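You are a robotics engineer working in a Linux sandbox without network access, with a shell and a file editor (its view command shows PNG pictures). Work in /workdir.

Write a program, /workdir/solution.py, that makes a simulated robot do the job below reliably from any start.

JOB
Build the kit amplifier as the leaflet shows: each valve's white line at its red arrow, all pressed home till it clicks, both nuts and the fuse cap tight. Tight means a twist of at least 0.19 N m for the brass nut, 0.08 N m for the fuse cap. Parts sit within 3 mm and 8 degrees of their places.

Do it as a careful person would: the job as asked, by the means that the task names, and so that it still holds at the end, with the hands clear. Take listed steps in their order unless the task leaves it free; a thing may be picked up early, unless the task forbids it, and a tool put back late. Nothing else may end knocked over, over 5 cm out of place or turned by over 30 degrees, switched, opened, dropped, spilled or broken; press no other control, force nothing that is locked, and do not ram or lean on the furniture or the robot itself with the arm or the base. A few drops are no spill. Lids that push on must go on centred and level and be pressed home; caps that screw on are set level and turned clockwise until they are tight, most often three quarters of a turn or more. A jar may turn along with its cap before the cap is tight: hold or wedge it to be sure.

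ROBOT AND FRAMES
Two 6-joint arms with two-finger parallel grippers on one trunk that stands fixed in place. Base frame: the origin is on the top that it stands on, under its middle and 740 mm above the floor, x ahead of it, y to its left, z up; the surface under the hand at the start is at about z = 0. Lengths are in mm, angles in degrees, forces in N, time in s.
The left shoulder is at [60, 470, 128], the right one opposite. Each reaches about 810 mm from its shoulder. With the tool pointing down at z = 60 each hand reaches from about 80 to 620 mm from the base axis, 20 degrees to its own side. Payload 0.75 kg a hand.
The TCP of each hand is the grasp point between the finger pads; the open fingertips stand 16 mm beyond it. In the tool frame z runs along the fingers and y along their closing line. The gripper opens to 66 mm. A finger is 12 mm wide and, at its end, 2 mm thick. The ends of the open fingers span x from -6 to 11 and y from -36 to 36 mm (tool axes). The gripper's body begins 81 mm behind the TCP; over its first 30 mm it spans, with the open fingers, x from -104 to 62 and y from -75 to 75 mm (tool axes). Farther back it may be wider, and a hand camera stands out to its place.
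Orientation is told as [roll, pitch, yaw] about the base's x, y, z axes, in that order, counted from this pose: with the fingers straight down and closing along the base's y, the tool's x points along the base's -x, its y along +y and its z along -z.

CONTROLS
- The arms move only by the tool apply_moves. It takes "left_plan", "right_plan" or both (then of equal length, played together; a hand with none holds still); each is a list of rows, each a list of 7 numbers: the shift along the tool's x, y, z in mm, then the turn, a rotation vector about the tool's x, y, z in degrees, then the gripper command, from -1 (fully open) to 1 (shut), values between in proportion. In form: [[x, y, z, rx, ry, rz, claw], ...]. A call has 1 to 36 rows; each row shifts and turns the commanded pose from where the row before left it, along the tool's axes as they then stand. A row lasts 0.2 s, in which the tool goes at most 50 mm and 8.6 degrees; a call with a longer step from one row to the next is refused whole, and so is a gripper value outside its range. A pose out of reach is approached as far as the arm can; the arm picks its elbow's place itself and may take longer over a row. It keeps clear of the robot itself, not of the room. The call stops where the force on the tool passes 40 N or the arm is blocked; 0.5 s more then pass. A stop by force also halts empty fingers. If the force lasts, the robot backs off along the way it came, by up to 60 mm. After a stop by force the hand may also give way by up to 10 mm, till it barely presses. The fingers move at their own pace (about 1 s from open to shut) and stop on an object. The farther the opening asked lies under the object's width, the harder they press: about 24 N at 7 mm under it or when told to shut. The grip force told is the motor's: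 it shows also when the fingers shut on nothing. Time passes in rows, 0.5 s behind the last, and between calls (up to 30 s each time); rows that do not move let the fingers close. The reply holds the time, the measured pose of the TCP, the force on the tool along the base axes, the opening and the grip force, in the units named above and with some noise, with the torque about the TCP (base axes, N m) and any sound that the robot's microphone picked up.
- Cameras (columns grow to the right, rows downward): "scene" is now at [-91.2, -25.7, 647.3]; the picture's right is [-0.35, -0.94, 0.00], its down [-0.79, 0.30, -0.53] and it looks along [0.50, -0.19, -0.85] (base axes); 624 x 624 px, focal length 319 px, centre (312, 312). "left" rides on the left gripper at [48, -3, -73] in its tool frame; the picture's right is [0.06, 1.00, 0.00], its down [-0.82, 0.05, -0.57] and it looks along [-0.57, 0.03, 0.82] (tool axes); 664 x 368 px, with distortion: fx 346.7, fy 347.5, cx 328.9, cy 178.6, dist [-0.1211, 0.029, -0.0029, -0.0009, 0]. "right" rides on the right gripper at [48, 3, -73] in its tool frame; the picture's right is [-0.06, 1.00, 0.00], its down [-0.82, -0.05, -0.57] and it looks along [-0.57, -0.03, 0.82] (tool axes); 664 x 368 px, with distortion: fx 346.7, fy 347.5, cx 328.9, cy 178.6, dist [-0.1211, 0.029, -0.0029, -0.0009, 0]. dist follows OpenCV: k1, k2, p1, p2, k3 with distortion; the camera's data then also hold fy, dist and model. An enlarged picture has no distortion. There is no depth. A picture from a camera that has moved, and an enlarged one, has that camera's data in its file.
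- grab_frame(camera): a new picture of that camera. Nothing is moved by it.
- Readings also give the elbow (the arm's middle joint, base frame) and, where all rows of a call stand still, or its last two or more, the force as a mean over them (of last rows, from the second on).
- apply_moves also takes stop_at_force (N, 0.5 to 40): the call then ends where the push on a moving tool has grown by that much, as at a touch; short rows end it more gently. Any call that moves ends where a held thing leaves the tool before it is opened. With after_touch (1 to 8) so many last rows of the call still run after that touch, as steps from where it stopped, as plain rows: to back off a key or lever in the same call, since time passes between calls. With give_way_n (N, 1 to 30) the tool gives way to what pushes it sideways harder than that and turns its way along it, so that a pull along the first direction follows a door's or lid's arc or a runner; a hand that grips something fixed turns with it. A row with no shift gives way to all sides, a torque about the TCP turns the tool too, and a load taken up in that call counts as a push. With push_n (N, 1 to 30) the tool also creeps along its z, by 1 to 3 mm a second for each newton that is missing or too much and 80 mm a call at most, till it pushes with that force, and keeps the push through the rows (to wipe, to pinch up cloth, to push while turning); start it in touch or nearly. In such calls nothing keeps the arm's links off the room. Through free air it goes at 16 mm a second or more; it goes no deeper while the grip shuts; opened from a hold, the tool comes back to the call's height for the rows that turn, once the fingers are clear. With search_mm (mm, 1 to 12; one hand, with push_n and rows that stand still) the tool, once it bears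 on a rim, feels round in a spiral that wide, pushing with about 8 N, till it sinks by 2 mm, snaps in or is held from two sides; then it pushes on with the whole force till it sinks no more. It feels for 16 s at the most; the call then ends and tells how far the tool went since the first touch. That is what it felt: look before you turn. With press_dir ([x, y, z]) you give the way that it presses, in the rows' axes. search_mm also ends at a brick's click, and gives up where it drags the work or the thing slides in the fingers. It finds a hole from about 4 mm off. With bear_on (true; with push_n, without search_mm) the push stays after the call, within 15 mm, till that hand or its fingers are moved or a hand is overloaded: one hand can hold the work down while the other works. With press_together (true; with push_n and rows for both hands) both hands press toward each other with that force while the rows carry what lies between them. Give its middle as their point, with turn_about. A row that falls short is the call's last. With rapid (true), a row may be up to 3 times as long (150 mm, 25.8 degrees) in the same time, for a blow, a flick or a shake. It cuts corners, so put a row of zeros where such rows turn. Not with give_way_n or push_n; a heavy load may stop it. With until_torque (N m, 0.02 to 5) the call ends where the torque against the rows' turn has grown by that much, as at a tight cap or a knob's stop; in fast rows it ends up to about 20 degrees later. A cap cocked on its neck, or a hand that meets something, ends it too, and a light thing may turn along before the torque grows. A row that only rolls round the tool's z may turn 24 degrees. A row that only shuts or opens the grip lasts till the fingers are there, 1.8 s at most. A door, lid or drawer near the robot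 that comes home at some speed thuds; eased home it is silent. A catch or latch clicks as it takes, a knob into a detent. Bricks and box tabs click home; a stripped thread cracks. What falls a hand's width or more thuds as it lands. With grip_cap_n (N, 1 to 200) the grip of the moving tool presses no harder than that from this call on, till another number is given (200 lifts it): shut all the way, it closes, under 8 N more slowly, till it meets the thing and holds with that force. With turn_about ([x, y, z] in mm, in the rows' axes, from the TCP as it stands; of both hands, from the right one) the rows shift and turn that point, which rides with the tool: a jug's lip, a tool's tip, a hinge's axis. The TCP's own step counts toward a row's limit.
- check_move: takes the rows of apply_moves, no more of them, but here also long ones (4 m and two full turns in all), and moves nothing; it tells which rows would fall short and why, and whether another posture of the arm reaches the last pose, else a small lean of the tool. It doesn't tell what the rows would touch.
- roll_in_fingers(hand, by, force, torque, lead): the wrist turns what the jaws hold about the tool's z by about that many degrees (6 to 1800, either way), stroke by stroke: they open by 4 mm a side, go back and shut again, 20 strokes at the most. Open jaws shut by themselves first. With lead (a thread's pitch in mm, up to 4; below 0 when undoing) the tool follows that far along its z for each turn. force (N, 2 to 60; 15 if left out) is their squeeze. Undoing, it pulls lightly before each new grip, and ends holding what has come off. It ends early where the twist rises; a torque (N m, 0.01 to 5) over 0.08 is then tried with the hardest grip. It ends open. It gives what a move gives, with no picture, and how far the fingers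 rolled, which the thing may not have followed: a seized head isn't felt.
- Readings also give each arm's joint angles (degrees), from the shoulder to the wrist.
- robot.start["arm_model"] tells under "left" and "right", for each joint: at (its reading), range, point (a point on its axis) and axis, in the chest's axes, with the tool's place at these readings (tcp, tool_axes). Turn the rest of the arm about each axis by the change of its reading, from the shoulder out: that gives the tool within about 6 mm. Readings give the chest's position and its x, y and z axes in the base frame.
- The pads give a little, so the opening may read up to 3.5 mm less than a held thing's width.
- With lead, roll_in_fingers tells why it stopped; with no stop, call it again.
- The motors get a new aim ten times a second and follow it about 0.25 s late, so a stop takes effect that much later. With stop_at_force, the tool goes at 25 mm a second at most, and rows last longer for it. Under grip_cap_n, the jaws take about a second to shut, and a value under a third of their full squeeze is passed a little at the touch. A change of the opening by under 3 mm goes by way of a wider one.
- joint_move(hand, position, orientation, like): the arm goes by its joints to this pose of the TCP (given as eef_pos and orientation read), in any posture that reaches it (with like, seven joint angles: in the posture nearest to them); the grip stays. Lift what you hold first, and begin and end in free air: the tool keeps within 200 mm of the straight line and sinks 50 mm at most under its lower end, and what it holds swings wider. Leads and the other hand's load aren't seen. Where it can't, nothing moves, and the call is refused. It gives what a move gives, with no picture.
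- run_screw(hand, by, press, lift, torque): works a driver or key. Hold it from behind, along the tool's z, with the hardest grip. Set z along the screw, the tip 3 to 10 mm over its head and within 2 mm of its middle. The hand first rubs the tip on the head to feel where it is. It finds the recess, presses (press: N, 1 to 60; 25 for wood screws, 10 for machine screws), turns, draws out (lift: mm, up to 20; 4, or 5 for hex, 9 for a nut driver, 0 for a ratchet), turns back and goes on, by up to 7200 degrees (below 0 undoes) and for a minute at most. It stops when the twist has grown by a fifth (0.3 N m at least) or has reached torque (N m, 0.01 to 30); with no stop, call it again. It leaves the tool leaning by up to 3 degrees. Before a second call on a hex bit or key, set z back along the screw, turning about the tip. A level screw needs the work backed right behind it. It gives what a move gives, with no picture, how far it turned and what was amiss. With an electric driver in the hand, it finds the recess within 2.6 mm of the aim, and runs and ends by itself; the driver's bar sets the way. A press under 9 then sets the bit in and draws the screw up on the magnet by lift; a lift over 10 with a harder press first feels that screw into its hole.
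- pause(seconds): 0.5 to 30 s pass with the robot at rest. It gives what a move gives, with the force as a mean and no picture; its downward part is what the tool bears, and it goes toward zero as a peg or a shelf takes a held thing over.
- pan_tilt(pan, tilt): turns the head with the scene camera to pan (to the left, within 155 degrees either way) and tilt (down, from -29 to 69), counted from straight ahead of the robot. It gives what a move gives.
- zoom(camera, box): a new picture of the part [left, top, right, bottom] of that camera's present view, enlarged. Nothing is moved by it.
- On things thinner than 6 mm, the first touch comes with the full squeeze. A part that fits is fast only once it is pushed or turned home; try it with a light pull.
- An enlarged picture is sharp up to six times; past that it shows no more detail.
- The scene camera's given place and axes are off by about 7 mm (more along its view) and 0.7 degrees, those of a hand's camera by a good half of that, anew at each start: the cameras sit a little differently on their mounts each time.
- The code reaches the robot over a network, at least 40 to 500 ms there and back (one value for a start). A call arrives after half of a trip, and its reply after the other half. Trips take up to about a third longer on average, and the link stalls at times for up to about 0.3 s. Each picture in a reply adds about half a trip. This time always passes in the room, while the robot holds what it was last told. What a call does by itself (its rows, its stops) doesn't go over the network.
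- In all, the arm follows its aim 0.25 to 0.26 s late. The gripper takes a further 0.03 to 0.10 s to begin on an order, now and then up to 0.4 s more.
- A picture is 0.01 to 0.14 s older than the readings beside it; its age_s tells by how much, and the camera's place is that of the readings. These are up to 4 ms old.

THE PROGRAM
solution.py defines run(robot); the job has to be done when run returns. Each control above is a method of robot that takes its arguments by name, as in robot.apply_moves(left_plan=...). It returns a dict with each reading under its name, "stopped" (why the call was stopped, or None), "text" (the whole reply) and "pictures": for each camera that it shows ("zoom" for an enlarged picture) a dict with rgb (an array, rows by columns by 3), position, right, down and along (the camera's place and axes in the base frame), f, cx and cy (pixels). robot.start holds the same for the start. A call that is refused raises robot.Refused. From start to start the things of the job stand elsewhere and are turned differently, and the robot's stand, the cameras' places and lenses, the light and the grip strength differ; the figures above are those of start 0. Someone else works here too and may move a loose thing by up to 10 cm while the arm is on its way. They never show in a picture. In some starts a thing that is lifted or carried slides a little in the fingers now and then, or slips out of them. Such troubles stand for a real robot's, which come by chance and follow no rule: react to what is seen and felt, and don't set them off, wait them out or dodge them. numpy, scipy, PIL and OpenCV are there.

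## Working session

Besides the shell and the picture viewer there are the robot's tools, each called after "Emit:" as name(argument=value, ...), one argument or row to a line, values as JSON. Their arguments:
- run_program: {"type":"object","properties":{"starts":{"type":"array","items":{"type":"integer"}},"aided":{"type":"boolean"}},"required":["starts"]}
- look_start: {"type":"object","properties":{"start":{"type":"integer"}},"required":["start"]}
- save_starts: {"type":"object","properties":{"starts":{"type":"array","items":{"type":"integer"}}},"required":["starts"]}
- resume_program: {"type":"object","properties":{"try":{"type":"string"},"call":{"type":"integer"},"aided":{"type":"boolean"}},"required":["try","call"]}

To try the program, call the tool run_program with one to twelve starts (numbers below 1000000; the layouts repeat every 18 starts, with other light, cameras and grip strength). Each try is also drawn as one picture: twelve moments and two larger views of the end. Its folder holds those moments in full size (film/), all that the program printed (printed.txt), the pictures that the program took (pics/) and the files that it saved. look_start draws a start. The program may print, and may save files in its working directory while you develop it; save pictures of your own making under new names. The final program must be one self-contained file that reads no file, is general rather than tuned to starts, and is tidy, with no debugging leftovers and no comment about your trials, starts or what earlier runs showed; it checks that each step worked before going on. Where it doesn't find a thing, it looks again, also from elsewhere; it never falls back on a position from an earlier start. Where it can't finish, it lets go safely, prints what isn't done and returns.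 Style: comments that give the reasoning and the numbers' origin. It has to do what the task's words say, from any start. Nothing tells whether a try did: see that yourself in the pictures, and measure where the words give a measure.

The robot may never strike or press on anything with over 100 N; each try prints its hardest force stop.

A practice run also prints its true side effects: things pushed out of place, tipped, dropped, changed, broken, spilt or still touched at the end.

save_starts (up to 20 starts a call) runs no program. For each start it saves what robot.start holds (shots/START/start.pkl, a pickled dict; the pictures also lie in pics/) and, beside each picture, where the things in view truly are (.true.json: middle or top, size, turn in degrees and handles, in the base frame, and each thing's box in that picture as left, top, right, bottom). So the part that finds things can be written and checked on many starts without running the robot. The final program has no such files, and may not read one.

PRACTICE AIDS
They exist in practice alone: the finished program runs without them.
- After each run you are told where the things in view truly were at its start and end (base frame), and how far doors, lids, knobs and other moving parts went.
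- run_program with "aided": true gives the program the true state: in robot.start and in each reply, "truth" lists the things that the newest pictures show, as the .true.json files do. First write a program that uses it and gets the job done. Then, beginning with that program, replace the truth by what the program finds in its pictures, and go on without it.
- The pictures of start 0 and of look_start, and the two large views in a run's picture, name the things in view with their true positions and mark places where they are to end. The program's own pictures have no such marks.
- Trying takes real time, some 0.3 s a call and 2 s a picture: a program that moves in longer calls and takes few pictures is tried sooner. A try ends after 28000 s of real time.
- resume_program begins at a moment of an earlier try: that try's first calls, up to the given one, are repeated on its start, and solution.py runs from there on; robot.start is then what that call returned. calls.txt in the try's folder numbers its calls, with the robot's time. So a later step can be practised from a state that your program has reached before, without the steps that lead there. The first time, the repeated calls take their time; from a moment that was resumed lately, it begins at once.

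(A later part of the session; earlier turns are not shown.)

```bash
cd /workdir && cat src/75_handling.py
```

```text
# ---------------------------------------------------------------------------------------------
# Taking, showing, plugging in and screwing down
# ---------------------------------------------------------------------------------------------

# The samples of an enlarged picture share the shape's own errors, so a spread has to be ten
# times tighter to keep its weight against them.
ENLARGED = 0.1
LATCHED = CAPACITOR, RECTIFIER, SMALL_VALVE, SHIELD, POWER_VALVE, JEWEL, KNOB
# Where a hole is tried for, along the tool's x and y: it takes a part from about 1.2 mm off.
ASIDES = (0, 0), (1.3, 0), (-1.3, 0), (0, 1.3), (0, -1.3), (0, 0.01)
# The degrees that a part turns till it bears, its thread's pitch, and what counts as tight in N m.
THREADS = {NUT: (2160, 1.0, 0.19), FUSE_CAP: (720, 1.5, 0.08)}


class Handler:
    """What one arm does with parts."""

    def __init__(self, bench, arm):
        self.bench, self.arm = bench, arm

    @property
    def held(self):
        return self.arm.pose @ self.arm.hold

    def tool_for(self, pose):
        return pose @ inverse(self.arm.hold)

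    def close_look(self, part, pose, spread, reach, camera=None):
        """An enlarged picture of a part that should be within reach mm of a pose, and its fit."""
        view = self.bench.look(camera or self.arm.name, put(pose, part.kind.points), reach + 4)
        return view, recognised(view, part.kind, pose, spread, self.bench.solids(part), reach)

    @staticmethod
    def follow_pointer(view, seen):
        """Turns a knob's pose to its pointer; returns whether that showed."""
        degrees = pointer_turn(view, seen.pose) if seen.kind is KNOB else None
        if degrees is not None:
            seen.pose = seen.pose @ turn(2, degrees)
        return degrees is not None

    # Taking

    def locate(self, part):
        """Looks at a loose part from close by; returns whether it lies much as was thought."""
        bench, kind = self.bench, part.kind
        spread = (6, 6, 0.5, 0.2, 0.2, 0.1) if part.upright else (4, 4, 4, 4, 4, 0.1)
        view, seen = self.close_look(part, part.pose, ENLARGED * np.array(spread), 12)
        if seen.score < (0.5 if kind in (FUSE_CAP, KNOB, NUT, JEWEL) and part.upright else 0.33):
            bench.loose.remove(part)
            zone = np.repeat(part.centre[:2], 2) + (-120, 120, -120, 120)
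            if not bench.adopt([bench.look(self.arm.name)], {kind: 1}, zone):
                bench.lookalikes.append(part)
            raise Trouble(f"the {kind.name} is not where it was seen")
        if not part.upright:
            seen.pose = rested(kind, seen.pose, view.eye, bench.supports())
        part.marked |= self.follow_pointer(view, seen)
        change = untwist(inverse(part.pose) @ seen.pose)
        part.pose = seen.pose
        return length(change[:3]) < 7 and length(change[3:]) < 10

    def pick(self, part, grasp, opening):
        """Takes a part up. Returns False, hands empty, if its grasp has to be chosen anew."""
        bench, arm, kind = self.bench, self.arm, part.kind
        bench.take_turn(arm)
        arm.set_opening(opening)
        bench.travel(arm, backed(part.pose @ grasp, standoff(kind, grasp)))
        if not self.locate(part):
            return False
        tool = part.pose @ grasp
        if not arm.permits(tool, lift_off(arm, tool)):
            return False
        arm.line(backed(tool, standoff(kind, grasp) - 7), 8)
        arm.settle(backed(tool, standoff(kind, grasp) - 7), 1.3)
        arm.line(tool, 6)
        arm.settle(tool, 1.0)
        arm.jaws(0)
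        # The pads centre the part between them; along and across them it stays where it was.
        miss = untwist(inverse(tool) @ arm.pose)
        arm.load, arm.hold = part, shift(-miss[0], 0, -miss[2]) @ inverse(grasp)
        self.feel_hold()
        arm.line(lift_off(arm, arm.pose), 6)
        self.feel_hold()
        if not part.upright:
            self.check_hold()
        return True

    def holds(self):
        """The pads give by up to 3.5 mm; a part that is caught askew reads wider."""
        arm = self.arm
        return -5 < arm.width - girth(arm.load.kind, inverse(arm.hold)) < 6 and arm.width > 2

    def feel_hold(self):
        if not self.holds():
            raise Trouble(f"the fingers do not hold the {self.arm.load.kind.name}")

    def hold_spread(self, loose):
        """The covariance of a held part's pose. Between flat pads it can slide along x and z and
        swing about y, but little else."""
        about = inverse(self.arm.hold) @ shift(z=8)
        _, slopes = derivative(lambda x: untwist(about @ twist(x) @ inverse(about)), np.zeros(6))
        spread = ENLARGED * (np.array([2, 0.8, 1.5, 0.7, 4, 0.3]) + np.repeat([loose, 0], 3))
        return slopes @ np.diag(spread ** 2) @ slopes.T

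    def check_hold(self):
        """Sees how the part lies in the fingers: it may have slid, or swung about the pads. Things
        behind it can look alike, so the farther off a fit lies, the better it has to be. The fuse
        hardly shows."""
        self.feel_hold()
        arm, part, spread = self.arm, self.arm.load, self.hold_spread(0)
        if part.kind is FUSE and part.upright:
            return
        view, seen = self.close_look(part, self.held, spread, 7)
        solids = self.bench.solids(part)
        unmoved = sighting([view], part.kind, self.held, spread, solids)
        if seen.score - 0.025 * length(seen.centre - unmoved.centre) < unmoved.score:
            seen = unmoved
        if seen.score < 0.42:
            view, pads = self.bench.look(arm.name), arm.pose @ shift(z=12)
            swung = max((recognised(view, part.kind, pads @ turn(1, swing) @ inverse(pads) @ self.held,
                                    spread, solids, 5) for swing in range(-78, 79, 12)),
                        key=lambda part: part.score)
            seen = swung if swung.score > max(seen.score + 0.15, 0.45) else seen
        if seen.score > 0.35:
            part.marked |= self.follow_pointer(view, seen)
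            arm.hold = inverse(arm.pose) @ seen.pose

    def find_line(self):
        """Turns a valve before the scene camera till two views agree on its white line.

        A gleam on the base looks like the line, but doesn't turn with the valve.
        """
        bench, arm, part = self.bench, self.arm, self.arm.load
        poses = shift(260, np.sign(arm.shoulder[1]) * 230, 190) @ SPINS
        facings = np.array([heading(put(inverse(pose), bench.overview.eye)) for pose in poses])
        costs = bench.strain(arm, self.tool_for(poses))
        costs += abs(joints(arm.shoulder, self.tool_for(poses))[:, 5] - arm.q[5]) / 100
        contrasts, guess, part.marked = np.zeros((0, 360)), 270 if part.marked else None, False
        while np.isfinite(costs).any():
            if guess is None:
                unseen = np.isnan(contrasts).all(0)
                wanted = -(unseen & (abs(wrap(DEGREES - facings[:, None])) < 45)).sum(1) / 10
            else:
                wanted = (wrap(facings - guess) / 15) ** 2
            k = np.nanargmin(costs + wanted)
            costs[abs(wrap(facings - facings[k])) < 25] = np.inf
            bench.travel(arm, self.tool_for(poses[k]))
            self.feel_hold()
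            view, seen = self.close_look(part, self.held, self.hold_spread(2), 8, "scene")
            if seen.score > 0.25:
                contrasts = np.vstack([contrasts, line_contrast(view, part.kind, seen.pose)])
                guess, confirmed = agreed_line(contrasts)
                if confirmed:
                    arm.hold, part.marked = arm.hold @ turn(2, guess + 90), True
                    return

    # Putting down

    def lower(self, pose, height, step):
        self.arm.line(self.tool_for(lifted(pose, height)), step, touching=True)

    def dip(self, pose, below, within=0.5):
        """Lets the held part's foot down through a pose, from 4 mm above; returns its height."""
        return self.arm.dip(self.tool_for(pose), self.arm.hold[:3, 3], 4, below, within)

    def let_go(self, opening):
        """Opens before anything else moves: the latches give way to a light pull."""
        arm = self.arm
        distance = standoff(arm.load.kind, inverse(arm.hold))
        arm.jaws(opening)
        arm.load = None
        arm.line(backed(arm.pose, distance), 9)

    def set_down(self, pose):
        bench, arm, part = self.bench, self.arm, self.arm.load
        bench.travel(arm, self.tool_for(lifted(pose, 15)))
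        self.check_hold()
        opening = Planner(bench, part.kind).table(arm, pose, inverse(arm.hold)[None, None], 15, part)[1]
        # The arm is soft: aiming 3 mm too low rests the part with a few newtons.
        self.dip(pose, 3, 2)
        self.feel_hold()
        part.pose = shift(*(self.held - pose)[:2, 3]) @ pose
        part.laid_out |= not part.upright
        self.let_go(max(opening[0, 0], arm.width + 8))

    # Mounting

    def sight_chassis(self):
        """The chassis as this hand sees it from where it is. The fingers and the parts hide much
        of it, so a poorer fit will do as long as it agrees with what is known."""
        bench, arm = self.bench, self.arm
        view = bench.look(arm.name)
        hiding = [arm.load.kind.solid(self.held)] if arm.load else []
        for wide in (False, True):
            fit = bench.fit_chassis(view, wide, learn=False, hiding=hiding)
            off = length(untwist(inverse(bench.chassis) @ fit.pose)[:3])
            if fit.sound and off < 12 or fit.support > 0.28 and fit.hits > 14 and off < 3:
                return fit.pose
            if fit.count < 50:
                return bench.chassis
        raise Trouble("the chassis is not where it was seen")

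    def insert(self, seat, place):
        """Lowers the held part over each rim and presses it home; returns whether it got there.

        A part that catches on a rim is tried all round the aim, with a light touch each time. The
        robot's own search comes last, as it can make a tall part swing in the fingers.
        """
        def height():
            return (self.held - seat)[2, 3]

        def heard(sound):
            return sound in arm.sounds[first:]

        def feel_in():
            reply = arm.press(8, 2, search_mm=5)
            return "two sides" in (reply["stopped"] or "") and length((self.held - seat)[:2, 3]) < 4

        arm, kind, first = self.arm, place.kind, len(self.arm.sounds)
        for rim in place.rims:
            for aside in ASIDES if arm.synced else ():
                aim = shift(*aside[0] * arm.pose[:2, 0] + aside[1] * arm.pose[:2, 1]) @ seat
                if self.dip(lifted(aim, rim), 4.5) < -2.2 or heard("snap") or not arm.synced:
                    seat = aim
                    break
                if aside != ASIDES[-1]:
                    arm.undip(3)
            if height() > rim - 2.2 and not heard("snap") and not feel_in() and height() > rim - 3:
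                return False
        if kind is SHIELD and arm.synced and not heard("snap"):
            self.lower(seat, 1.5, 2)
        if kind is SHIELD and heard("pop") and height() < 6:
            # It has rocked its valve loose, which has to click again before the shield does.
            return True
        if arm.synced and not heard("snap"):
            self.lower(seat, -2.5, 2 if rim < 20 else 4)
        for _ in range(4):
            before = height()
            if heard("snap"):
                break
            arm.press(11 if kind in LATCHED else 6)
            if before - height() < 2:
                break
        if kind not in LATCHED:
            # A part that has slid in the fingers is home at another height: then its hole tells.
            return -2.5 < height() < 2.5 or feel_in() and height() < 8
        if not heard("snap"):
            feel_in()
        if not heard("snap"):
            arm.press(16)
        arm.load.clicked = heard("snap")
        return arm.load.clicked

    def mount(self, place):
        bench, arm, part, kind = self.bench, self.arm, self.arm.load, place.kind
        grasps = (SPINS @ inverse(arm.hold))[None]
        costs, openings = Planner(bench, kind).at_place(arm, place, grasps, part)
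        k = 0 if kind in KEYED else costs.argmin()
        clear, planned = place.rims[0] + 10, arm.hold
        bench.travel(arm, self.tool_for(lifted(bench.chassis @ place.seat @ SPINS[k], clear)))
        # A key that doesn't find its slot is tried a little to either side.
        for aside in (0, 0, 6, -6):
            self.check_hold()
            if angle(arm.hold[:3, 2], planned[:3, 2]) > 10:
                raise Trouble(f"the {kind.name} has swung in the fingers")
            seat = self.sight_chassis() @ place.seat @ SPINS[k] @ turn(2, aside)
            if self.insert(seat, place):
                break
            self.lower(seat, clear, 5)
            arm.sync()
            if not self.holds():
                # It may have stayed behind because it was on its thread after all.
                break
        else:
            raise Trouble(f"the {kind.name} does not go home")
        self.let_go(max(openings[0, k], girth(kind, inverse(arm.hold)) + 5))
        self.confirm(part, place)

    def confirm(self, part, place):
        """Counts a part that was let go as mounted if it is seen to stand at its place."""
        bench = self.bench
        part.pose = bench.chassis @ place.seat
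        bench.fit_chassis(bench.look(self.arm.name), hiding=[part.solid])
        spread = ENLARGED * np.array([1.5, 1.5, 1.5, 4, 4, 0.1])
        _, seen = self.close_look(part, bench.chassis @ place.seat, spread, 4)
        bench.loose.remove(part)
        if seen.score < 0.3 and not part.clicked:
            bench.lost[part.kind] = part.centre
            raise Trouble(f"the {part.kind.name} is not at its place")
        part.place, part.seat = place, place.seat
        bench.mounted.append(part)

    def press_home(self, part, grasp):
        """Presses on a mounted part with the fingertips: on a shield's rim, else on its middle.
        Returns how far above its seat it then is."""
        bench, arm, first = self.bench, self.arm, len(self.arm.sounds)
        bench.take_turn(arm)
        bench.travel(arm, lifted(bench.chassis @ part.seat @ grasp, 18))
        tool = self.sight_chassis() @ part.seat @ grasp
        arm.set_opening(24.5 if part.kind is SHIELD else 0)
        # The least drag at the top can lever a part out of its latch: hence the shoulder alone.
        height = arm.dip(tool, 16 * EZ, 13, 6)
        arm.undip(16)
        sounds = [sound for sound in arm.sounds[first:] if sound in ("snap", "pop")]
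        part.clicked = sounds[-1] == "snap" if sounds else part.clicked
        return height

    def tighten(self, part, grasp, span, opening):
        """Screws a part down, stroke by stroke. Returns False if it isn't there to be gripped.

        The torque reads to 0.02 N m, so the aim is three times that above what counts as tight.
        """
        def tool(degrees, distance=0.0):
            return backed(pose @ turn(2, -degrees) @ grasp, distance)

        bench, arm, pose = self.bench, self.arm, self.bench.chassis @ part.seat
        (needed, pitch, tight), clear = THREADS[part.kind], standoff(part.kind, grasp)
        first, best, limit = 0.0, 0.0, max(part.turned, needed) + 360
        bench.take_turn(arm)
        arm.set_opening(opening)
        bench.travel(arm, tool(0, clear))
        # The wrist's own friction shows in its torque: that is felt in free air first.
        friction = np.mean([*map(arm.wind, arm.leading([arm.reach(tool(d, clear)) for d in range(3, 18, 3)]))])
        while True:
            # The chassis may have slid under the last stroke, and the hand may face away from it.
            seen = self.close_look(part, pose, ENLARGED * np.array([2, 2, 0.5, 0.2, 0.2, 0.1]), 5)[1]
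            if seen.score > 0.4:
                pose = shift(*(seen.pose - pose)[:2, 3]) @ pose
            arm.line(tool(first), 8)
            arm.settle(tool(first), 0.7)
            arm.jaws(0)
            if abs(arm.width - girth(part.kind, grasp)) > 5:
                return False
            gone, most = self.stroke(part, grasp, span - first, friction + tight + 0.06)
            part.turned, best = part.turned + gone, max(best, most - friction)
            part.seat = lifted(part.place.seat, -pitch * min(part.turned, needed) / 360)
            pose = lifted(pose, (bench.chassis @ part.seat - pose)[2, 3])
            arm.jaws(opening)
            arm.line(backed(arm.pose, clear), 9)
            if best > tight + 0.06 or part.turned > limit:
                break
            # The nut has eight flats: the next grip meets it just as this one did.
            last, first = first + gone, (first + gone) % 45 * (span > 80)
            arm.follow([arm.reach(tool(d, clear)) for d in np.linspace(last, first, int(gone / 22.5) + 3)])
        bench.calibration.loosen_chassis()
        if best < tight + 0.02:
            raise Trouble(f"the {part.kind.name} does not get tight")
        return True

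    def stroke(self, part, grasp, span, torque):
        """Turns a gripped part clockwise, pressing lightly, till the wrist bears a torque; returns
        the degrees gone and the most that it bore.

        On a part that is tight the pads slip and roll off it, dragging the chassis along. So the
        torque is read after each step, and the steps are short where it may be about to rise.
        """
        arm, near = self.arm, THREADS[part.kind][0] - 200 - part.turned
        about = lifted(arm.pose @ inverse(grasp), -1.5)
        degrees = [d for d in np.arange(7.5, span + 1, 7.5) if d % 45 == 0 or d > min(near, span - 7.5)]
        commands, most = arm.leading([arm.reach(about @ turn(2, -d) @ grasp) for d in degrees]), 0.0
        for gone, command in zip(degrees, commands):
            most = max(most, arm.wind(command))
            if most > torque or length((arm.pose @ inverse(grasp) - about)[:2, 3]) > 3.5:
                break
        return gone, most
```

```bash
cd /workdir && cat src/80_job.py src/35_parts.py
```

```text
# ---------------------------------------------------------------------------------------------
# The job
# ---------------------------------------------------------------------------------------------

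def steps():
    """The leaflet's steps in their order: a kind of part and its places."""
    listed = [(TRANSFORMER, STUDS, 50, [108]), (NUT, STUDS, 99.8, [108]),
              (CAPACITOR, CAPACITOR_SOCKETS, 50.5, [58.7]), (RECTIFIER, [RECTIFIER_SOCKET], 50.5, [60.7]),
              (SMALL_VALVE, SMALL_SOCKETS, 50.5, [57.7]), (SHIELD, SMALL_SOCKETS, 50, [108, 57.7]),
              (POWER_VALVE, POWER_SOCKETS, 50.5, [60.7]), (FUSE, [FUSE_HOLDER], 54, [68]),
              (FUSE_CAP, [FUSE_HOLDER], 63, [86, 68]), (JEWEL, [LAMP], 51.5, [61]), (KNOB, SHAFTS, 53, [63.5])]
    return [Step(kind, [Place(kind, at, foot, rims) for at in places]) for kind, places, foot, rims in listed]


class Step:
    """The places still to be filled with a kind of part, and the mounted parts that are still to
    be screwed down or pressed home."""

    def __init__(self, kind, places):
        self.kind, self.places, self.slack = kind, places, []

    @property
    def done(self):
        return not self.places and not self.slack


class Job:
    def __init__(self, robot):
        self.bench, self.steps, self.mishaps = Bench(robot), steps(), (Trouble, robot.Refused)

    def build(self):
        self.bench.calibrate()
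        self.bench.survey()
        for step in self.steps:
            self.bench.whim, troubles, upset = 0.0, 0, False
            while not step.done:
                try:
                    if upset:
                        self.recover(step)
                    upset = False
                    self.advance(step)
                except self.mishaps as trouble:
                    print(f"{step.kind.name}: {trouble}")
                    self.bench.whim, troubles, upset = troubles, troubles + 1, True
                    if troubles > 7:
                        return

    def withdraw(self):
        """Leaves both hands empty and out of the way, and tells what isn't done."""
        left = [step for step in self.steps if not step.done]
        for arm in self.bench.arms:
            for _ in range(3):
                try:
                    if left:
                        self.empty(arm, left[0])
                    self.bench.park(arm)
                    break
                except self.mishaps as trouble:
                    print(f"{arm.name} hand: {trouble}")
        for step in left:
            print(f"Not done: {step.kind.name}")

    def advance(self, step):
        """Makes a mounted part fast, or else mounts the next."""
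        bench, kind = self.bench, step.kind
        if step.slack:
            self.make_fast(step.slack[0], step)
        else:
            if not any(part.kind is kind for part in bench.loose):
                bench.search(kind)
            parts = [part for part in bench.loose if part.kind is kind]
            part, place, way = Planner(bench, kind).choose(parts, step.places)
            self.deliver(part, place, way)
            step.places.remove(place)
            # A shield can rock its valve loose unheard, since only a call's last sound is told.
            covered = [other for other in bench.mounted if other.kind is SMALL_VALVE
                       and kind is SHIELD and length((other.seat - part.seat)[:2, 3]) < 1]
            if kind in THREADS or kind in LATCHED and not part.clicked:
                step.slack += covered + [part]
            step.slack += covered
        for arm in bench.arms:
            if "pop" in arm.sounds and not step.slack:
                step.slack += [part for part in bench.parts() if part.kind in LATCHED and part.kind is not SHIELD
                               and part in bench.mounted and length((part.pose - arm.pose)[:2, 3]) < 85]
            arm.sounds.clear()

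    def make_fast(self, part, step):
        """Screws a mounted part down or presses it home, with the hand that does so best."""
        bench = self.bench
        bench.parts()
        planner = Planner(bench, part.kind)
        plan = planner.stroke if part.kind in THREADS else planner.prod
        (cost, *how), arm = min(((plan(arm, part), arm) for arm in bench.arms), key=lambda way: way[0][0])
        if cost > 100:
            raise Trouble(f"no hand can get at the {part.kind.name}")
        if part.kind in THREADS:
            height, seated = 0.0, Handler(bench, arm).tighten(part, *how)
        else:
            height = Handler(bench, arm).press_home(part, *how)
            seated = part.clicked or height < 3 and part.kind not in KEYED
        step.slack.pop(0)
        if not seated:
            # It is gone, stands on a rim, or its key is turned: it has to be put in anew.
            bench.mounted.remove(part)
            bench.loose.append(Part(part.kind, lifted(part.pose, height)))
            bench.lost[part.kind] = part.centre
            step.places.append(part.place)
            raise Trouble(f"the {part.kind.name} is not seated")

    def deliver(self, part, place, way):
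        """Takes a part to its place, by way of the table where it needs another hand or grasp."""
        bench, kind = self.bench, part.kind
        for _ in range(6):
            if np.isinf(way[0]):
                raise Trouble("no hand can get at it")
            _, arm, grasp, opening, _ = way
            handler = Handler(bench, arm)
            if handler.pick(part, grasp, opening):
                if kind in BASES and angle(arm.hold[:3, 2], -EZ) < 50:
                    handler.find_line()
                way = Planner(bench, kind).best(part, place, [arm], part.marked or kind not in KEYED)
                if np.isinf(way[0]):
                    raise Trouble("there is nowhere to take it")
                if way[4] is None:
                    return handler.mount(place)
                handler.set_down(way[4])
            way = Planner(bench, kind).best(part, place, bench.arms)
        raise Trouble("no grasp suits its place")

    def recover(self, step):
        """Empties the hands and maps the table anew."""
        for arm in self.bench.arms:
            self.empty(arm, step)
        self.bench.survey()

    def empty(self, arm, step):
        """Puts down what a hand still holds, and draws the open hand back."""
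        bench, handler, part = self.bench, Handler(self.bench, arm), arm.load
        if part and handler.holds():
            arm.rise(20)
            way = Planner(bench, part.kind).best(part, step.places[0], [arm], direct=False)
            if np.isfinite(way[0]):
                return handler.set_down(way[4])
            # With nowhere to take it, it is at least lowered till it bears on something.
            for _ in range(2):
                arm.press(4, 25)
        if part:
            bench.loose.remove(part)
            bench.lost[part.kind], arm.load = handler.held[:3, 3], None
        if arm.claw == 1:
            arm.jaws(arm.width + 14)
            arm.line(backed(arm.pose, 35), 9)


def run(robot):
    job = Job(robot)
    try:
        job.build()
    except job.mishaps as trouble:
        print(f"Stopping: {trouble}")
    job.withdraw()


# ---------------------------------------------------------------------------------------------
# The parts. Each is round about its z axis, which runs from its foot to its top. A valve's white
# line faces its -y and a knob's pointer its +y, so that when seated they have the chassis's axes.
# ---------------------------------------------------------------------------------------------

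class Kind:
    """What a kind of part looks like.

    profile: (radius, height) from the foot up. rings: the circles that show as edges.
    opaque: drums (radius, foot, top) that hide what is behind them.
    paints: bands (radius, height, radius, height) with their colour.
    dome: the profile of the mirror inside a valve's top.
    """

    def __init__(self, name, count, profile, rings, opaque, paints, dome=()):
        self.name, self.count, self.paints = name, count, paints
        self.profile = np.array(profile, float)
        self.radius, self.height = self.profile.max(0)
        self.middle, self.outlines = self.height / 2 * EZ, {}
        spacing = np.clip(self.height / 30, 1.5, 2.5)
        self.opaque = [Solid(shift(z=foot + 0.2), top - foot - 0.4, r - 0.4)
                       for r, foot, top in opaque]
        self.rings = np.vstack([arc(0, 0, z, r, int(6.3 * r / spacing) + 2) for r, z in rings])
        sides, bends = [], []
        for line in filter(len, (profile, dome)):
            line = np.array([(0, line[0][1]), *line, (0, line[-1][1])], float)
            ways = unit(np.diff(line, axis=0))
            sides += [stroke((*a, 0), (*b, 0), int(length(b - a) / spacing + 0.7))[:, [0, 1, 3, 4]]
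                      for a, b in zip(line, line[1:]) if b[1] > a[1]]
            for (r, z), below, above in zip(line[1:], ways, ways[1:]):
                if (r, z) not in rings and below[0] * above[1] > below[1] * above[0]:
                    rows = arc(0, 0, z, r, int(6.3 * r / spacing) + 2)
                    normals = [way[1] * unit(rows[:, :3] * (1, 1, 0)) - way[0] * EZ
                               for way in (below, above)]
                    bends.append(np.hstack([rows, *normals]))
        self.sides, self.bends = np.vstack(sides), np.vstack(bends + [np.zeros((0, 12))])
        self.points = np.vstack([arc(0, 0, z, np.interp(z, *self.profile.T[::-1]), 12)[:, :3]
                                 for z in np.linspace(0, self.height, int(self.height / 7) + 2)])

    def outline(self, eye):
        """The edges seen from a point in the part's frame. Those from 2 degrees and a tenth of
        the distance away are as good, and the part is round, so each is worked out only once."""
        way = eye - self.middle
        key = round(heading((length(way[:2]), way[2])) / 2), round(10 * np.log(length(way)))
        if key not in self.outlines:
            self.outlines[key] = self.edges_from(
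                self.middle + put(turn(1, -2 * key[0]), np.exp(key[1] / 10) * EX))
        return moved(turn(2, heading(way)), self.outlines[key])

    def edges_from(self, eye):
        sight = eye - self.bends[:, :3]
        grazed = (sight * self.bends[:, 6:9]).sum(1) * (sight * self.bends[:, 9:]).sum(1) < 0
        edges = [self.rings, self.bends[grazed, :6]]
        # A side is seen edge-on where its normal stands square to the line of sight.
        r, z, outward, upward = self.sides.T
        cosine = (r + outward / upward * (eye[2] - z)) / max(length(eye[:2]), 1e-6)
        for sign in (-1, 1):
            a = np.arctan2(eye[1], eye[0]) + sign * np.arccos(np.clip(cosine, -1, 1))
            c, s = np.cos(a), np.sin(a)
            edges.append(np.stack([r * c, r * s, z, outward * c, outward * s, upward], 1)
                         [abs(cosine) < 0.97])
        edges = np.vstack(edges)
        # Foreshortened edges keep a fitting share of their samples, spread by the golden ratio.
        share = length(np.cross(edges[:, 3:], unit(eye - edges[:, :3])))
        return unhidden(edges[np.arange(len(edges)) * 0.618 % 1 < share], eye, self.opaque)

    def solid(self, pose):
        return Solid(pose, self.height, self.radius)

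    def painted(self, eye):
        """For each paint, points of it that face the eye."""
        for (r0, z0, r1, z1), colour in self.paints:
            points = np.vstack([arc(0, 0, z0 + k * (z1 - z0), r0 + k * (r1 - r0), 24)[:, :3]
                                for k in (0.2, 0.5, 0.8)])
            normals = unit(points * (1, 1, 0)) * (z1 - z0) - EZ * (r1 - r0)
            facing = (unit(normals) * unit(eye - points)).sum(1) > 0.2
            yield unhidden(points[facing], eye, self.opaque), colour


# A colour is a range of log(red / green), log(blue / green) and log(brightness), wide enough for
# sun and shade and for the cameras' colour casts.
DARK = (-0.35, 0.4), (-0.5, 0.3), (0, 4.2)
SLATE = (-0.2, 0.1), (-0.1, 0.18), (3.2, 4.8)
WHITE = (-0.18, 0.16), (-0.18, 0.12), (4.3, 6)
CREAM = (-0.13, 0.12), (-0.24, 0.02), (4.85, 6)
PALE = (-0.18, 0.3), (-0.45, 0.12), (4.2, 6)
GOLD = (-0.05, 0.33), (-1.15, -0.6), (3.8, 5.6)
COPPER = (0.45, 0.8), (-1.25, -0.45), (3.4, 4.8)
RED = (0.8, 2), (-0.55, 0.3), (2.8, 4.8)
BRICK = (0.45, 2), (-0.4, 0.3), (2.8, 4.8)
BLUE = (-0.8, 0.1), (0.25, 0.8), (3.3, 5.1)
WOOD = (0.05, 0.32), (-0.5, -0.1), (4, 5.4)
PLAIN = SLATE, CREAM, GOLD, BLUE

TRANSFORMER = Kind("transformer", 2, [(27.5, 0), (27.5, 41.5), (25.5, 44)],
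                   [(27.5, 0), (27.5, 7.8), (27.5, 14), (26.5, 43), (3.3, 44)], [(27.5, 0, 42)],
                   [((27.5, 16, 27.5, 40), DARK), ((24, 44, 6, 44), SLATE)])
NUT = Kind("brass nut", 2, [(7.8, 0), (7.8, 4), (12.5, 4), (12.5, 13)],
           [(12.5, 4), (12.5, 13), (3, 13)], [(12.5, 4, 13)], [((11.5, 13, 4, 13), GOLD), ((8.5, 4, 11.5, 4), GOLD)])
CAPACITOR = Kind("capacitor", 2, [(8, 0), (8, 8), (14, 8), (14, 58)],
                 [(14, 8), (14, 13.2), (14, 16.4), (14, 58), (11.5, 58)], [(14, 8, 58)],
                 [((14, 20, 14, 55), BLUE), ((10, 58, 1, 58), WHITE)])
RECTIFIER = Kind("rectifier valve", 1,
                 [(9.3, 0), (9.3, 10), (16, 10), (16, 28.5), (13.5, 28.5), (18.3, 63), (13, 82),
                  (12.7, 94), (10, 98), (3, 102)],
                 [(16, 10), (16, 28.5), (11.6, 38), (11.6, 81.5), (11, 92.5)],
                 [(16, 10, 28.5), (6, 38, 81), (11.6, 81, 82), (11, 92.5, 95.5), (8, 95, 98)],
                 [((16, 12, 16, 27), BRICK)],
                 [(11, 92.5), (9.8, 96), (3.5, 99)])
POWER_VALVE = Kind("power valve", 2,
                   [(9.3, 0), (9.3, 10), (16, 10), (16, 28.3), (14.6, 28.3), (14.6, 83), (12.5, 90),
                    (4, 95)],
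                   [(16, 10), (16, 28.3), (11.9, 37), (11.9, 76.3), (11.2, 85.5)],
                   [(16, 10, 28.3), (6, 37, 76), (11.9, 75.8, 76.8), (11.2, 85.5, 88), (8, 88, 91)],
                   [((16, 12, 16, 27), DARK)],
                   [(11.2, 85.5), (9, 89.5), (3, 92)])
SMALL_VALVE = Kind("small valve", 2,
                   [(5.6, 0), (5.6, 7), (10.3, 7), (10.4, 49), (7.5, 54.5), (2, 57)],
                   [(10.3, 7), (10.2, 12), (8.4, 18), (8.4, 44.7), (8.2, 46.8)],
                   [(10.2, 7, 12), (4.5, 18, 44), (8.4, 44.2, 45.2), (8.2, 46.8, 50), (6, 50, 52.5)],
                   [((10.2, 7.5, 10.2, 11.5), DARK)],
                   [(8.2, 46.8), (7.4, 50.5), (2, 53.7)])
SHIELD = Kind("valve shield", 2, [(14.1, 0), (14.1, 48)],
              [(14.1, 0), (14.1, 10.5), (14.1, 37.7), (14.1, 48), (12, 48)], [(14.1, 0, 48)],
              [((14.1, 12, 14.1, 47), COPPER)])
FUSE = Kind("fuse", 1, [(3.1, 0), (3.1, 32)], [(3.1, 26.3), (3.1, 32), (3.1, 5.5), (3.1, 0)], [(3.1, 0, 32)],
            [((3, 15, 3, 26), WHITE)])
FUSE_CAP = Kind("fuse cap", 1, [(11, 0), (11, 30)], [(11, 0), (11, 30)], [(11, 0, 30)],
                [((11, 3, 11, 27), DARK), ((10, 30, 1, 30), SLATE)])
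JEWEL = Kind("lamp lens", 1, [(9, 0), (9, 11), (4, 17)], [(9, 0), (9, 11)], [(9, 0, 11), (6, 11, 14)],
             [((8.5, 11.5, 4, 17), RED), ((9, 1, 9, 10), RED)])
KNOB = Kind("pointer knob", 2, [(14, 0), (13.3, 16.5), (11.5, 18.7)], [(14, 0), (12.5, 17.7)],
            [(13.4, 0, 17)], [((11, 18.7, 2, 18.7), CREAM), ((14, 1, 13.4, 16), PALE)])
KINDS = [TRANSFORMER, NUT, CAPACITOR, RECTIFIER, SMALL_VALVE, SHIELD, POWER_VALVE, FUSE, FUSE_CAP,
         JEWEL, KNOB]
```

```bash
cd /workdir && cat src/70_plan.py src/50_room.py
```

```text
# ---------------------------------------------------------------------------------------------
# Choosing hands, grasps and ways. Costs are rough measures of risk: 1 is worth avoiding.
# ---------------------------------------------------------------------------------------------

# Where the pads meet a part: the height on its axis, and how far beyond the TCP that lies. The
# second grip is nearer the fingertips, for where they would come too near the table.
GRIPS = {TRANSFORMER: [(28, 6), (26, 11)], NUT: [(9, 11), (10, 12.5)],
         CAPACITOR: [(41, 5), (38, 11)], RECTIFIER: [(63, 5), (63, 11)],
         SMALL_VALVE: [(38, 6), (36, 11)], SHIELD: [(38, 6), (36, 11)],
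         POWER_VALVE: [(57, 5), (57, 11)], FUSE: [(28, 12), (27, 14.5)],
         FUSE_CAP: [(22, 10), (24, 12)], JEWEL: [(7.5, 12), (8, 13.5)], KNOB: [(11, 10), (12, 12)]}
KEYED = (*BASES, KNOB)
# Setting a part down on the way and taking it up again; laying it out in the open before that.
DETOUR, LAYING_OUT = 3.0, 17.0


def girth(kind, grasp):
    """The part's width between the pads, whose ends lie about 10 mm beyond the TCP."""
    height = grasp[..., 2, 3] + 10 * grasp[..., 2, 2]
    return 2 * np.interp(height[..., None] + (-5, 0, 5), *kind.profile.T[::-1]).max(-1)


def standoff(kind, grasp):
    """How far back along the tool the fingertips are well clear of a part (35 mm at least)."""
    depths = (grasp[..., :3, 2] @ kind.points.T).min(-1) - (grasp[..., :3, 2] * grasp[..., :3, 3]).sum(-1)
    return np.maximum(26.5 - depths, 35)


def backed(tools, distances):
    tools = np.array(tools)
    tools[..., :3, 3] -= np.asarray(distances)[..., None] * tools[..., :3, 2]
    return tools


def lift_off(arm, tool):
    """Where a hand goes with a part just gripped: up, and outward if it is beside the arm's base."""
    outward = (tool[:3, 3] - arm.shoulder) * (1, 1, 0)
    return shift(*12 * unit(outward) * (length(outward) < 165)) @ lifted(tool, 25)


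def cheapest(costs):
    return np.unravel_index(costs.argmin(), costs.shape)


class Place:
    """Where a part belongs: its pose on the chassis, and the heights above that pose at which
    its foot meets a rim on the way down."""

    def __init__(self, kind, at, foot, rims):
        self.kind, self.seat, self.rims = kind, shift(*at, foot), [rim - foot for rim in rims]


class Planner:
    """Weighs the ways to bring parts of one kind to their places.

    A table holds a cost for each grasp: a row for each grip and tilt, a column for each azimuth
    about the part's axis. A grasp is the tool's pose in the part's frame.
    """

    def __init__(self, bench, kind):
        self.bench, self.kind, self.tables, self.free_spots = bench, kind, {}, None
        rows = [(*grip, tilt, 0.4 * k) for k, grip in enumerate(GRIPS[kind])
                for tilt in (0, 12, -12, 25, -25, 45, -45, 60, -60)]
        self.usual = len(rows)
        # A fallen part may leave room only for the very fingertips, and only at one of its ends.
        rows += [(share * kind.height, 13.5, tilt, 1 + 4 * abs(share - 0.55))
                 for share in (0.25, 0.42, 0.6, 0.85) for tilt in (45, -45, 60, -60, 75, -75, 90, -90)]
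        self.all_grasps = SPINS @ np.array([shift(z=height) @ turn(1, tilt) @ TOOL_DOWN @ shift(z=-depth)
                                            for height, depth, tilt, _ in rows])[:, None]
        self.grasps, self.awkward = self.all_grasps[:self.usual], np.array(rows)[:, 3:]

    def table(self, arm, pose, grasps, rise, but=None, fine=False):
        """The cost of each grasp of a part at a pose, and the opening to come and go with.

        The part must be able to rise by so much. Fine work wants a steady, upright hand.
        """
        key = arm.name, pose.tobytes(), grasps.tobytes()
        if key not in self.tables:
            tools, strain = pose @ grasps, self.bench.strain
            leaning = np.degrees(np.arccos(np.clip(-tools[..., 2, 2], -1, 1)))
            costs = (strain(arm, tools) * (1 if fine else 0.5) + (leaning / (15 if fine else 40)) ** 2
                     + 0.3 * strain(arm, lifted(tools, rise))
                     + 0.1 * strain(arm, backed(tools, standoff(self.kind, grasps))))
            costs[leaning > 75] = np.inf
            openings, girths = np.zeros(costs.shape), girth(self.kind, grasps).round()
            for width in np.unique(girths[np.isfinite(costs)]):
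                these = np.isfinite(costs) & (girths == width)
                extra, openings[these] = self.room(tools[these], width, but, not fine)
                costs[these] += extra
            costs += self.bench.whim * self.bench.chance.random(costs.shape)
            self.spare_base(arm, tools, standoff(self.kind, grasps), costs)
            self.tables[key] = costs, openings
        return self.tables[key]

    @staticmethod
    def spare_base(arm, tools, standoffs, costs):
        """Adds to the costs what the robot's guard round the arm's base forbids.

        To within 5 mm, it keeps five points of the wide open hand so far from four points in
        the base. Grasps that come near that are put to check_move, till the four best are known.
        """
        base = [arm.shoulder * (1, 1, 0) + (x, y, 54) for x in (-18, 29) for y in (-19, 19)]
        hand = np.array([(4, -33, 12, 1), (4, 33, 12, 1), (1, -42, -44, 1), (1, 42, -44, 1), (-76, 0, -117, 1)])
        placed = (hand @ np.swapaxes(tools, -1, -2))[..., :3]
        gaps = (length(placed[..., None, :] - base).min(-1) - (88, 88, 109, 109, 92)).min(-1)
        costs += np.where(gaps < -9, np.inf, (np.maximum(15 - gaps, 0) / 8) ** 2)
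        known = 0
        for k in np.argsort(costs, None)[:np.isfinite(costs).sum() * (gaps.min() < 13)]:
            k = np.unravel_index(k, costs.shape)
            before = backed(tools[k], standoffs[k])
            if gaps[k] > 13 or known < 4 and arm.permits(lifted(before, 60), lifted(before, 30), before,
                                                         tools[k], lift_off(arm, tools[k])):
                known += 1
            else:
                costs[k] = np.inf

    def room(self, tools, width, but, on_table):
        """What the things round a hand cost, and how wide its fingers can open."""
        solids = self.bench.obstacles(but)
        gaps = clearances(solids, tools, BODY_POINTS)
        costs, openings = np.full(len(tools), np.inf), np.zeros(len(tools))
        for margin, needed, cost in ((9, 4, 0), (5, 3, 1), (3, 1.5, 3), (2, -1, 10)):
            left = np.flatnonzero(np.isinf(costs) & (gaps > 3))
            if len(left):
                opening = min(width + 2 * margin, OPENING)
                # Below the fingertips 1 mm is enough: hence the lift.
                fits = left[clearances(solids, lifted(tools[left], needed - 1),
                                       finger_points(opening)) > needed]
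                costs[fits], openings[fits] = cost, opening
        if on_table:
            tips = np.array([(x, side * (width / 2 + out), 13, 1)
                             for x in (-5, 5) for side in (-1, 1) for out in (6, 13)])
            tips = (tips @ tools.transpose(0, 2, 1))[..., :3]
            costs += 8 * (self.bench.cluttered(tips) * (tips[..., 2] < 18)).mean(1)
        return costs + (np.maximum(15 - gaps, 0) / 8) ** 2, openings

    def at_place(self, arm, place, grasps, but):
        """The table for mounting a part."""
        pose = self.bench.chassis @ place.seat
        costs, openings = self.table(arm, pose, grasps, place.rims[0] + 10, but, fine=True)
        # The hand's camera looks along the tool's -x, and should have the chassis before it.
        inward = unit(self.bench.chassis[:2, 3] - pose[:2, 3])
        return costs + 0.3 * (1 + (pose @ grasps)[..., :2, 0] @ inward), openings

    def stroke(self, arm, part):
        """For screwing a part down: (cost, first grasp, degrees free to turn clockwise, opening)."""
        costs, openings = self.table(arm, part.pose, self.grasps, 10, part, fine=True)
        free = (costs < costs.min(1)[:, None] + 3.5) & (self.bench.strain(arm, part.pose @ self.grasps) < 8)
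        steps = np.cumprod([np.roll(free, k, 1) for k in range(29)], 0).sum(0) - 1
        costs = costs.min(1)[:, None] + self.awkward[:self.usual] + 25 / np.maximum(steps, 0.1)
        row, column = cheapest(costs)
        passed = (column - np.arange(max(steps[row, column], 0) + 1)) % len(AZIMUTHS)
        return costs[row, column], self.grasps[row, column], 10 * steps[row, column], openings[row, passed].min()

    def prod(self, arm, part):
        """For pressing on a part's top with the fingertips: (cost, tool pose in its frame)."""
        grasps = SPINS @ np.array([shift(z=self.kind.height) @ turn(1, tilt) @ TOOL_DOWN @ shift(z=-16)
                                   for tilt in (0, 12, -12, 25, -25)])[:, None]
        tools = part.pose @ grasps
        costs = (self.table(arm, part.pose, grasps, 18, part, fine=True)[0]
                 + length(tools - arm.pose)[..., :3].sum(-1) / 300 + 0.2 * (1 - tools[..., :3, 0] @ arm.pose[:3, 0]))
        return costs.min(), grasps[cheapest(costs)]

    def spots(self, radius):
        """Bare places of a radius on the table, and what each costs."""
        bench = self.bench
        spots = table_spots(bench.mosaic, (0, 560, -560, 480), 30)
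        gaps = np.min([solid.gap(spots + 5 * EZ) for solid in bench.obstacles()], 0) - radius
        keep = (gaps > 14) & bench.in_sight(bench.mosaic, spots + 25 * EZ)
        keep &= np.all([length((spots - arm.shoulder)[:, :2]) > 210 for arm in bench.arms], 0)
        spots, gaps = spots[keep], gaps[keep]
        around = spots[:, None] + np.vstack([arc(0, 0, 3, r, 12)[:, :3]
                                             for r in (5, radius, radius + 12)])
        return spots, (20 * bench.cluttered(around).mean(1) + (np.maximum(40 - gaps, 0) / 20) ** 2
                       + bench.whim * bench.chance.random(len(spots)))

    def likely_spots(self, radius, target, *uses):
        """The few spots most worth weighing in full, judged by reach alone; a use is an arm and
        its grasps."""
        if self.free_spots is None or self.free_spots[0] != radius:
            self.free_spots = radius, *self.spots(radius)
        _, spots, own = self.free_spots
        places = np.array([shift(*spot) for spot in spots]).reshape(-1, 1, 1, 4, 4)
        costs, chosen = own + length(spots - target) / 500, []
        for arm, grasps in uses:
            tools = places @ grasps[:, ::3]
            costs = costs + (0.6 * self.bench.strain(arm, lifted(tools, 20))
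                             + 3 * (1 + tools[..., 2, 2])).min((1, 2))
        for k in np.argsort(costs)[:np.isfinite(costs).sum()]:
            if len(chosen) < 3 and all(length(spots[k] - spots[j]) > 50 for j in chosen):
                chosen.append(k)
        return [(shift(*spots[k]), own[k]) for k in chosen]

    def laid_out(self, arm):
        """Yields (cost, pose) for laying the held part flat where a better grasp is free."""
        kind, grasp = self.kind, inverse(arm.hold)
        flat = turn(1, 90) @ shift(*-kind.middle) @ min(SPINS, key=lambda spin: (spin @ grasp)[0, 3])
        flat = SPINS[::3] @ lifted(flat, kind.radius)
        for spot, cost in self.likely_spots(kind.height / 2 + 8, arm.pose[:3, 3], (arm, self.grasps[:5])):
            for pose in spot @ flat:
                down = self.table(arm, pose, grasp[None, None], 15, arm.load)[0].min()
                # Only a grasp that leans well toward the part's top can stand it up.
                yield cost + down + self.table(arm, pose, self.grasps[14:], 25, arm.load)[0].min(), pose

    def ways(self, part, place, arm, direct):
        """Yields (cost, grasp, opening to take it with, pose to set it down in or None) for an arm.

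        If the arm already holds the part, its grasp is given. A part that is round, or whose
        line is yet unknown, can be mounted at any azimuth; else only at the one it was taken at.
        """
        def mounting(costs):
            if self.kind not in KEYED:
                return np.broadcast_to(costs.min(1)[:, None], costs.shape)
            if part.marked:
                return costs
            luck = np.minimum(costs, costs.min() + DETOUR + 1).mean(1)
            return np.broadcast_to(luck[:, None], costs.shape)

        if arm.load is part:
            grasps = (SPINS @ inverse(arm.hold))[None]
            taking, openings = np.where(AZIMUTHS == 0, 0, np.inf)[None], np.zeros((1, 36))
        else:
            grasps = self.grasps if part.upright else self.all_grasps
            taking, openings = self.table(arm, part.pose, grasps, 25, part)
            taking = taking + self.awkward[:len(grasps)]
        if np.isinf(taking).all():
            return
        usable = taking.min(1) < taking.min() + 12
        grasps, taking, openings = grasps[usable], taking[usable], openings[usable]
        if direct:
            costs = taking + mounting(self.at_place(arm, place, grasps, arm.load)[0])
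            best = cheapest(costs)
            yield costs[best], grasps[best], openings[best], None
            if costs[best] < taking.min() + DETOUR + 1:
                return
        target = put(self.bench.chassis, place.seat[:3, 3])
        for taker in self.bench.arms:
            later = self.at_place(taker, place, self.grasps, arm.load)[0] + self.awkward[:self.usual]
            if np.isinf(later).all():
                continue
            # By the time it is taken up again its line is known.
            if not (self.kind in KEYED and part.marked):
                later = np.broadcast_to(later.min(1)[:, None], later.shape)
            for spot, cost in self.likely_spots(self.kind.radius, target, (arm, grasps), (taker, self.grasps[:5])):
                down = self.table(arm, spot, grasps, 15, arm.load)[0]
                up = self.table(taker, spot, self.grasps, 25, arm.load)[0]
                for k, spin in enumerate(SPINS):
                    first = taking + np.roll(down, -k, 1)
                    second = min((np.roll(up, -k, 1) + later).min(), 40)
                    best = cheapest(first)
                    yield DETOUR + cost + first[best] + second, grasps[best], openings[best], spot @ spin

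    def best(self, part, place, arms, direct=True):
        """The cheapest way: (cost, arm, grasp, opening, pose to set the part down in or None)."""
        ways = [(way[0], arm, *way[1:]) for arm in arms for way in self.ways(part, place, arm, direct)]
        least = min([way[0] for way in ways], default=np.inf)
        for arm in arms if least > LAYING_OUT and not part.upright else ():
            if arm.load is part:
                ways += [(LAYING_OUT + cost, arm, None, None, pose) for cost, pose in self.laid_out(arm)]
            elif not part.laid_out:
                costs, openings = self.table(arm, part.pose, self.all_grasps, 25, part)
                best = cheapest(costs + self.awkward)
                ways.append((LAYING_OUT + costs[best], arm, self.all_grasps[best], openings[best], None))
        return min(ways, key=lambda way: way[0], default=(np.inf,))

    def choose(self, parts, places):
        """The part and place to do next, with an eye to the pair that is left, and the way."""
        ways = {(part, place): self.best(part, place, self.bench.arms) for part in parts for place in places}

        def in_all(pair):
            rest = [way[0] for other, way in ways.items() if not set(other) & set(pair)]
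            return ways[pair][0] + 0.9 * min(min(rest, default=0), 30)

        pair = min(ways, key=in_all)
        return *pair, ways[pair]


# ---------------------------------------------------------------------------------------------
# Keeping clear of things
# ---------------------------------------------------------------------------------------------

AMPLE = 20.0


def clearances(solids, poses, points):
    """For each pose, how near its points come to the table or a solid (AMPLE at the most)."""
    poses = np.asarray(poses)
    placed = points @ poses[:, :3, :3].transpose(0, 2, 1) + poses[:, None, :3, 3]
    least = np.minimum(placed[..., 2].min(1), AMPLE)
    owner, placed = np.repeat(np.arange(len(poses)), len(points)), placed.reshape(-1, 3)
    low, high = placed.min(0) - AMPLE, placed.max(0) + AMPLE
    for solid in solids:
        if (solid.low < high).all() and (solid.high > low).all():
            near = np.flatnonzero(placed[:, 2] < solid.high[2] + AMPLE)
            for axis in range(2):
                along = placed[near, axis]
                near = near[(along > solid.low[axis] - AMPLE) & (along < solid.high[axis] + AMPLE)]
            np.minimum.at(least, owner[near], solid.gap(placed[near]))
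    return least


def route(arm, goal, solids, points, wall):
    """Joint angles to pass on the way to a tool pose: up, across and down, as low as is clear.

    It keeps 12 mm from the solids, though near its ends it need be no clearer than they are.
    Long ways pass over the tallest loose part (108 mm), in case one has been moved unseen.
    """
    def overhead(pose, level):
        """Raises the lowest point to a level. The hand leans about that point: toward the
        shoulder when it is too far off, away from it when the arm would fold too tightly."""
        lowest = min(put(pose, points), key=lambda point: point[2])
        stops, rise = [], level - lowest[2]
        axis = unit(np.cross(EZ, arm.shoulder - lowest))
        for step in np.diff(np.r_[0:rise:25, max(rise, 0)]):
            pose, lowest = lifted(pose, step), lowest + step * EZ
            for _ in range(20):
                q = arm.solve(pose)
                if q is not None and q[2] > 30 and arm.elbow_y(q) > wall + 7:
                    stops.append(q)
                    break
                sense = -1.5 if joints(arm.shoulder, pose)[2] > 80 else 1
                pose = shift(*lowest) @ twist(np.r_[0, 0, 0, sense * axis]) @ shift(*-lowest) @ pose
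        return stops

    def shortfall(stops):
        path = [arm.q]
        for a, b in zip([arm.q] + stops, stops):
            count = int(abs(b - a) @ (0.6, 0.6, 0.5, 0.3, 0.3, 0.12)) + 1
            path += [a + (b - a) * (k + 1) / count for k in range(count)]
        poses = np.array([arm.pose_at(q) for q in path])
        gaps = np.minimum(clearances(solids, poses, points), arm.elbow_y(np.array(path)) - wall + 6)
        away = length(poses[:, None, :3, 3] - poses[[0, -1], :3, 3])
        return (np.minimum((gaps[[0, -1]] - 1 + 0.05 * away).min(1), 12) - gaps).max()

    def detours(a, b):
        """Straight across; with the arm folded, which keeps it off the far things; or swerving."""
        yield []
        yield [q * (1, 0, 0, 0, 0, 1) + (0, -15, 95, 0, 95, 0) for q in (a, b)]
        for waist, roll in ((20, 0), (-20, 0), (0, 70), (0, -70), (40, 0), (-40, 0)):
            yield [np.clip((a + b) / 2 + (waist, 0, 0, 0, 0, roll), JOINT_LOW, JOINT_HIGH)]

    @functools.cache
    def ways(level):
        ups, downs = overhead(start, level), overhead(goal, level)[::-1] + [end]
        return [ups + middle + downs for middle in detours([arm.q, *ups][-1], downs[0])]

    start, end, options = arm.pose, arm.reach(goal), []
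    near = length(goal[:3, 3] - start[:3, 3]) < 70
    for detour in range(8):
        for level in (0, 90, 125, 170, 215, 280)[0 if near else 2:]:
            stops = ways(level)[detour]
            options.append((shortfall(stops), stops))
            if options[-1][0] <= 0.8 * detour:
                return stops
    missing, stops = min(options, key=lambda option: option[0])
    if missing > 8:
        raise Trouble("no clear way")
    return stops
```

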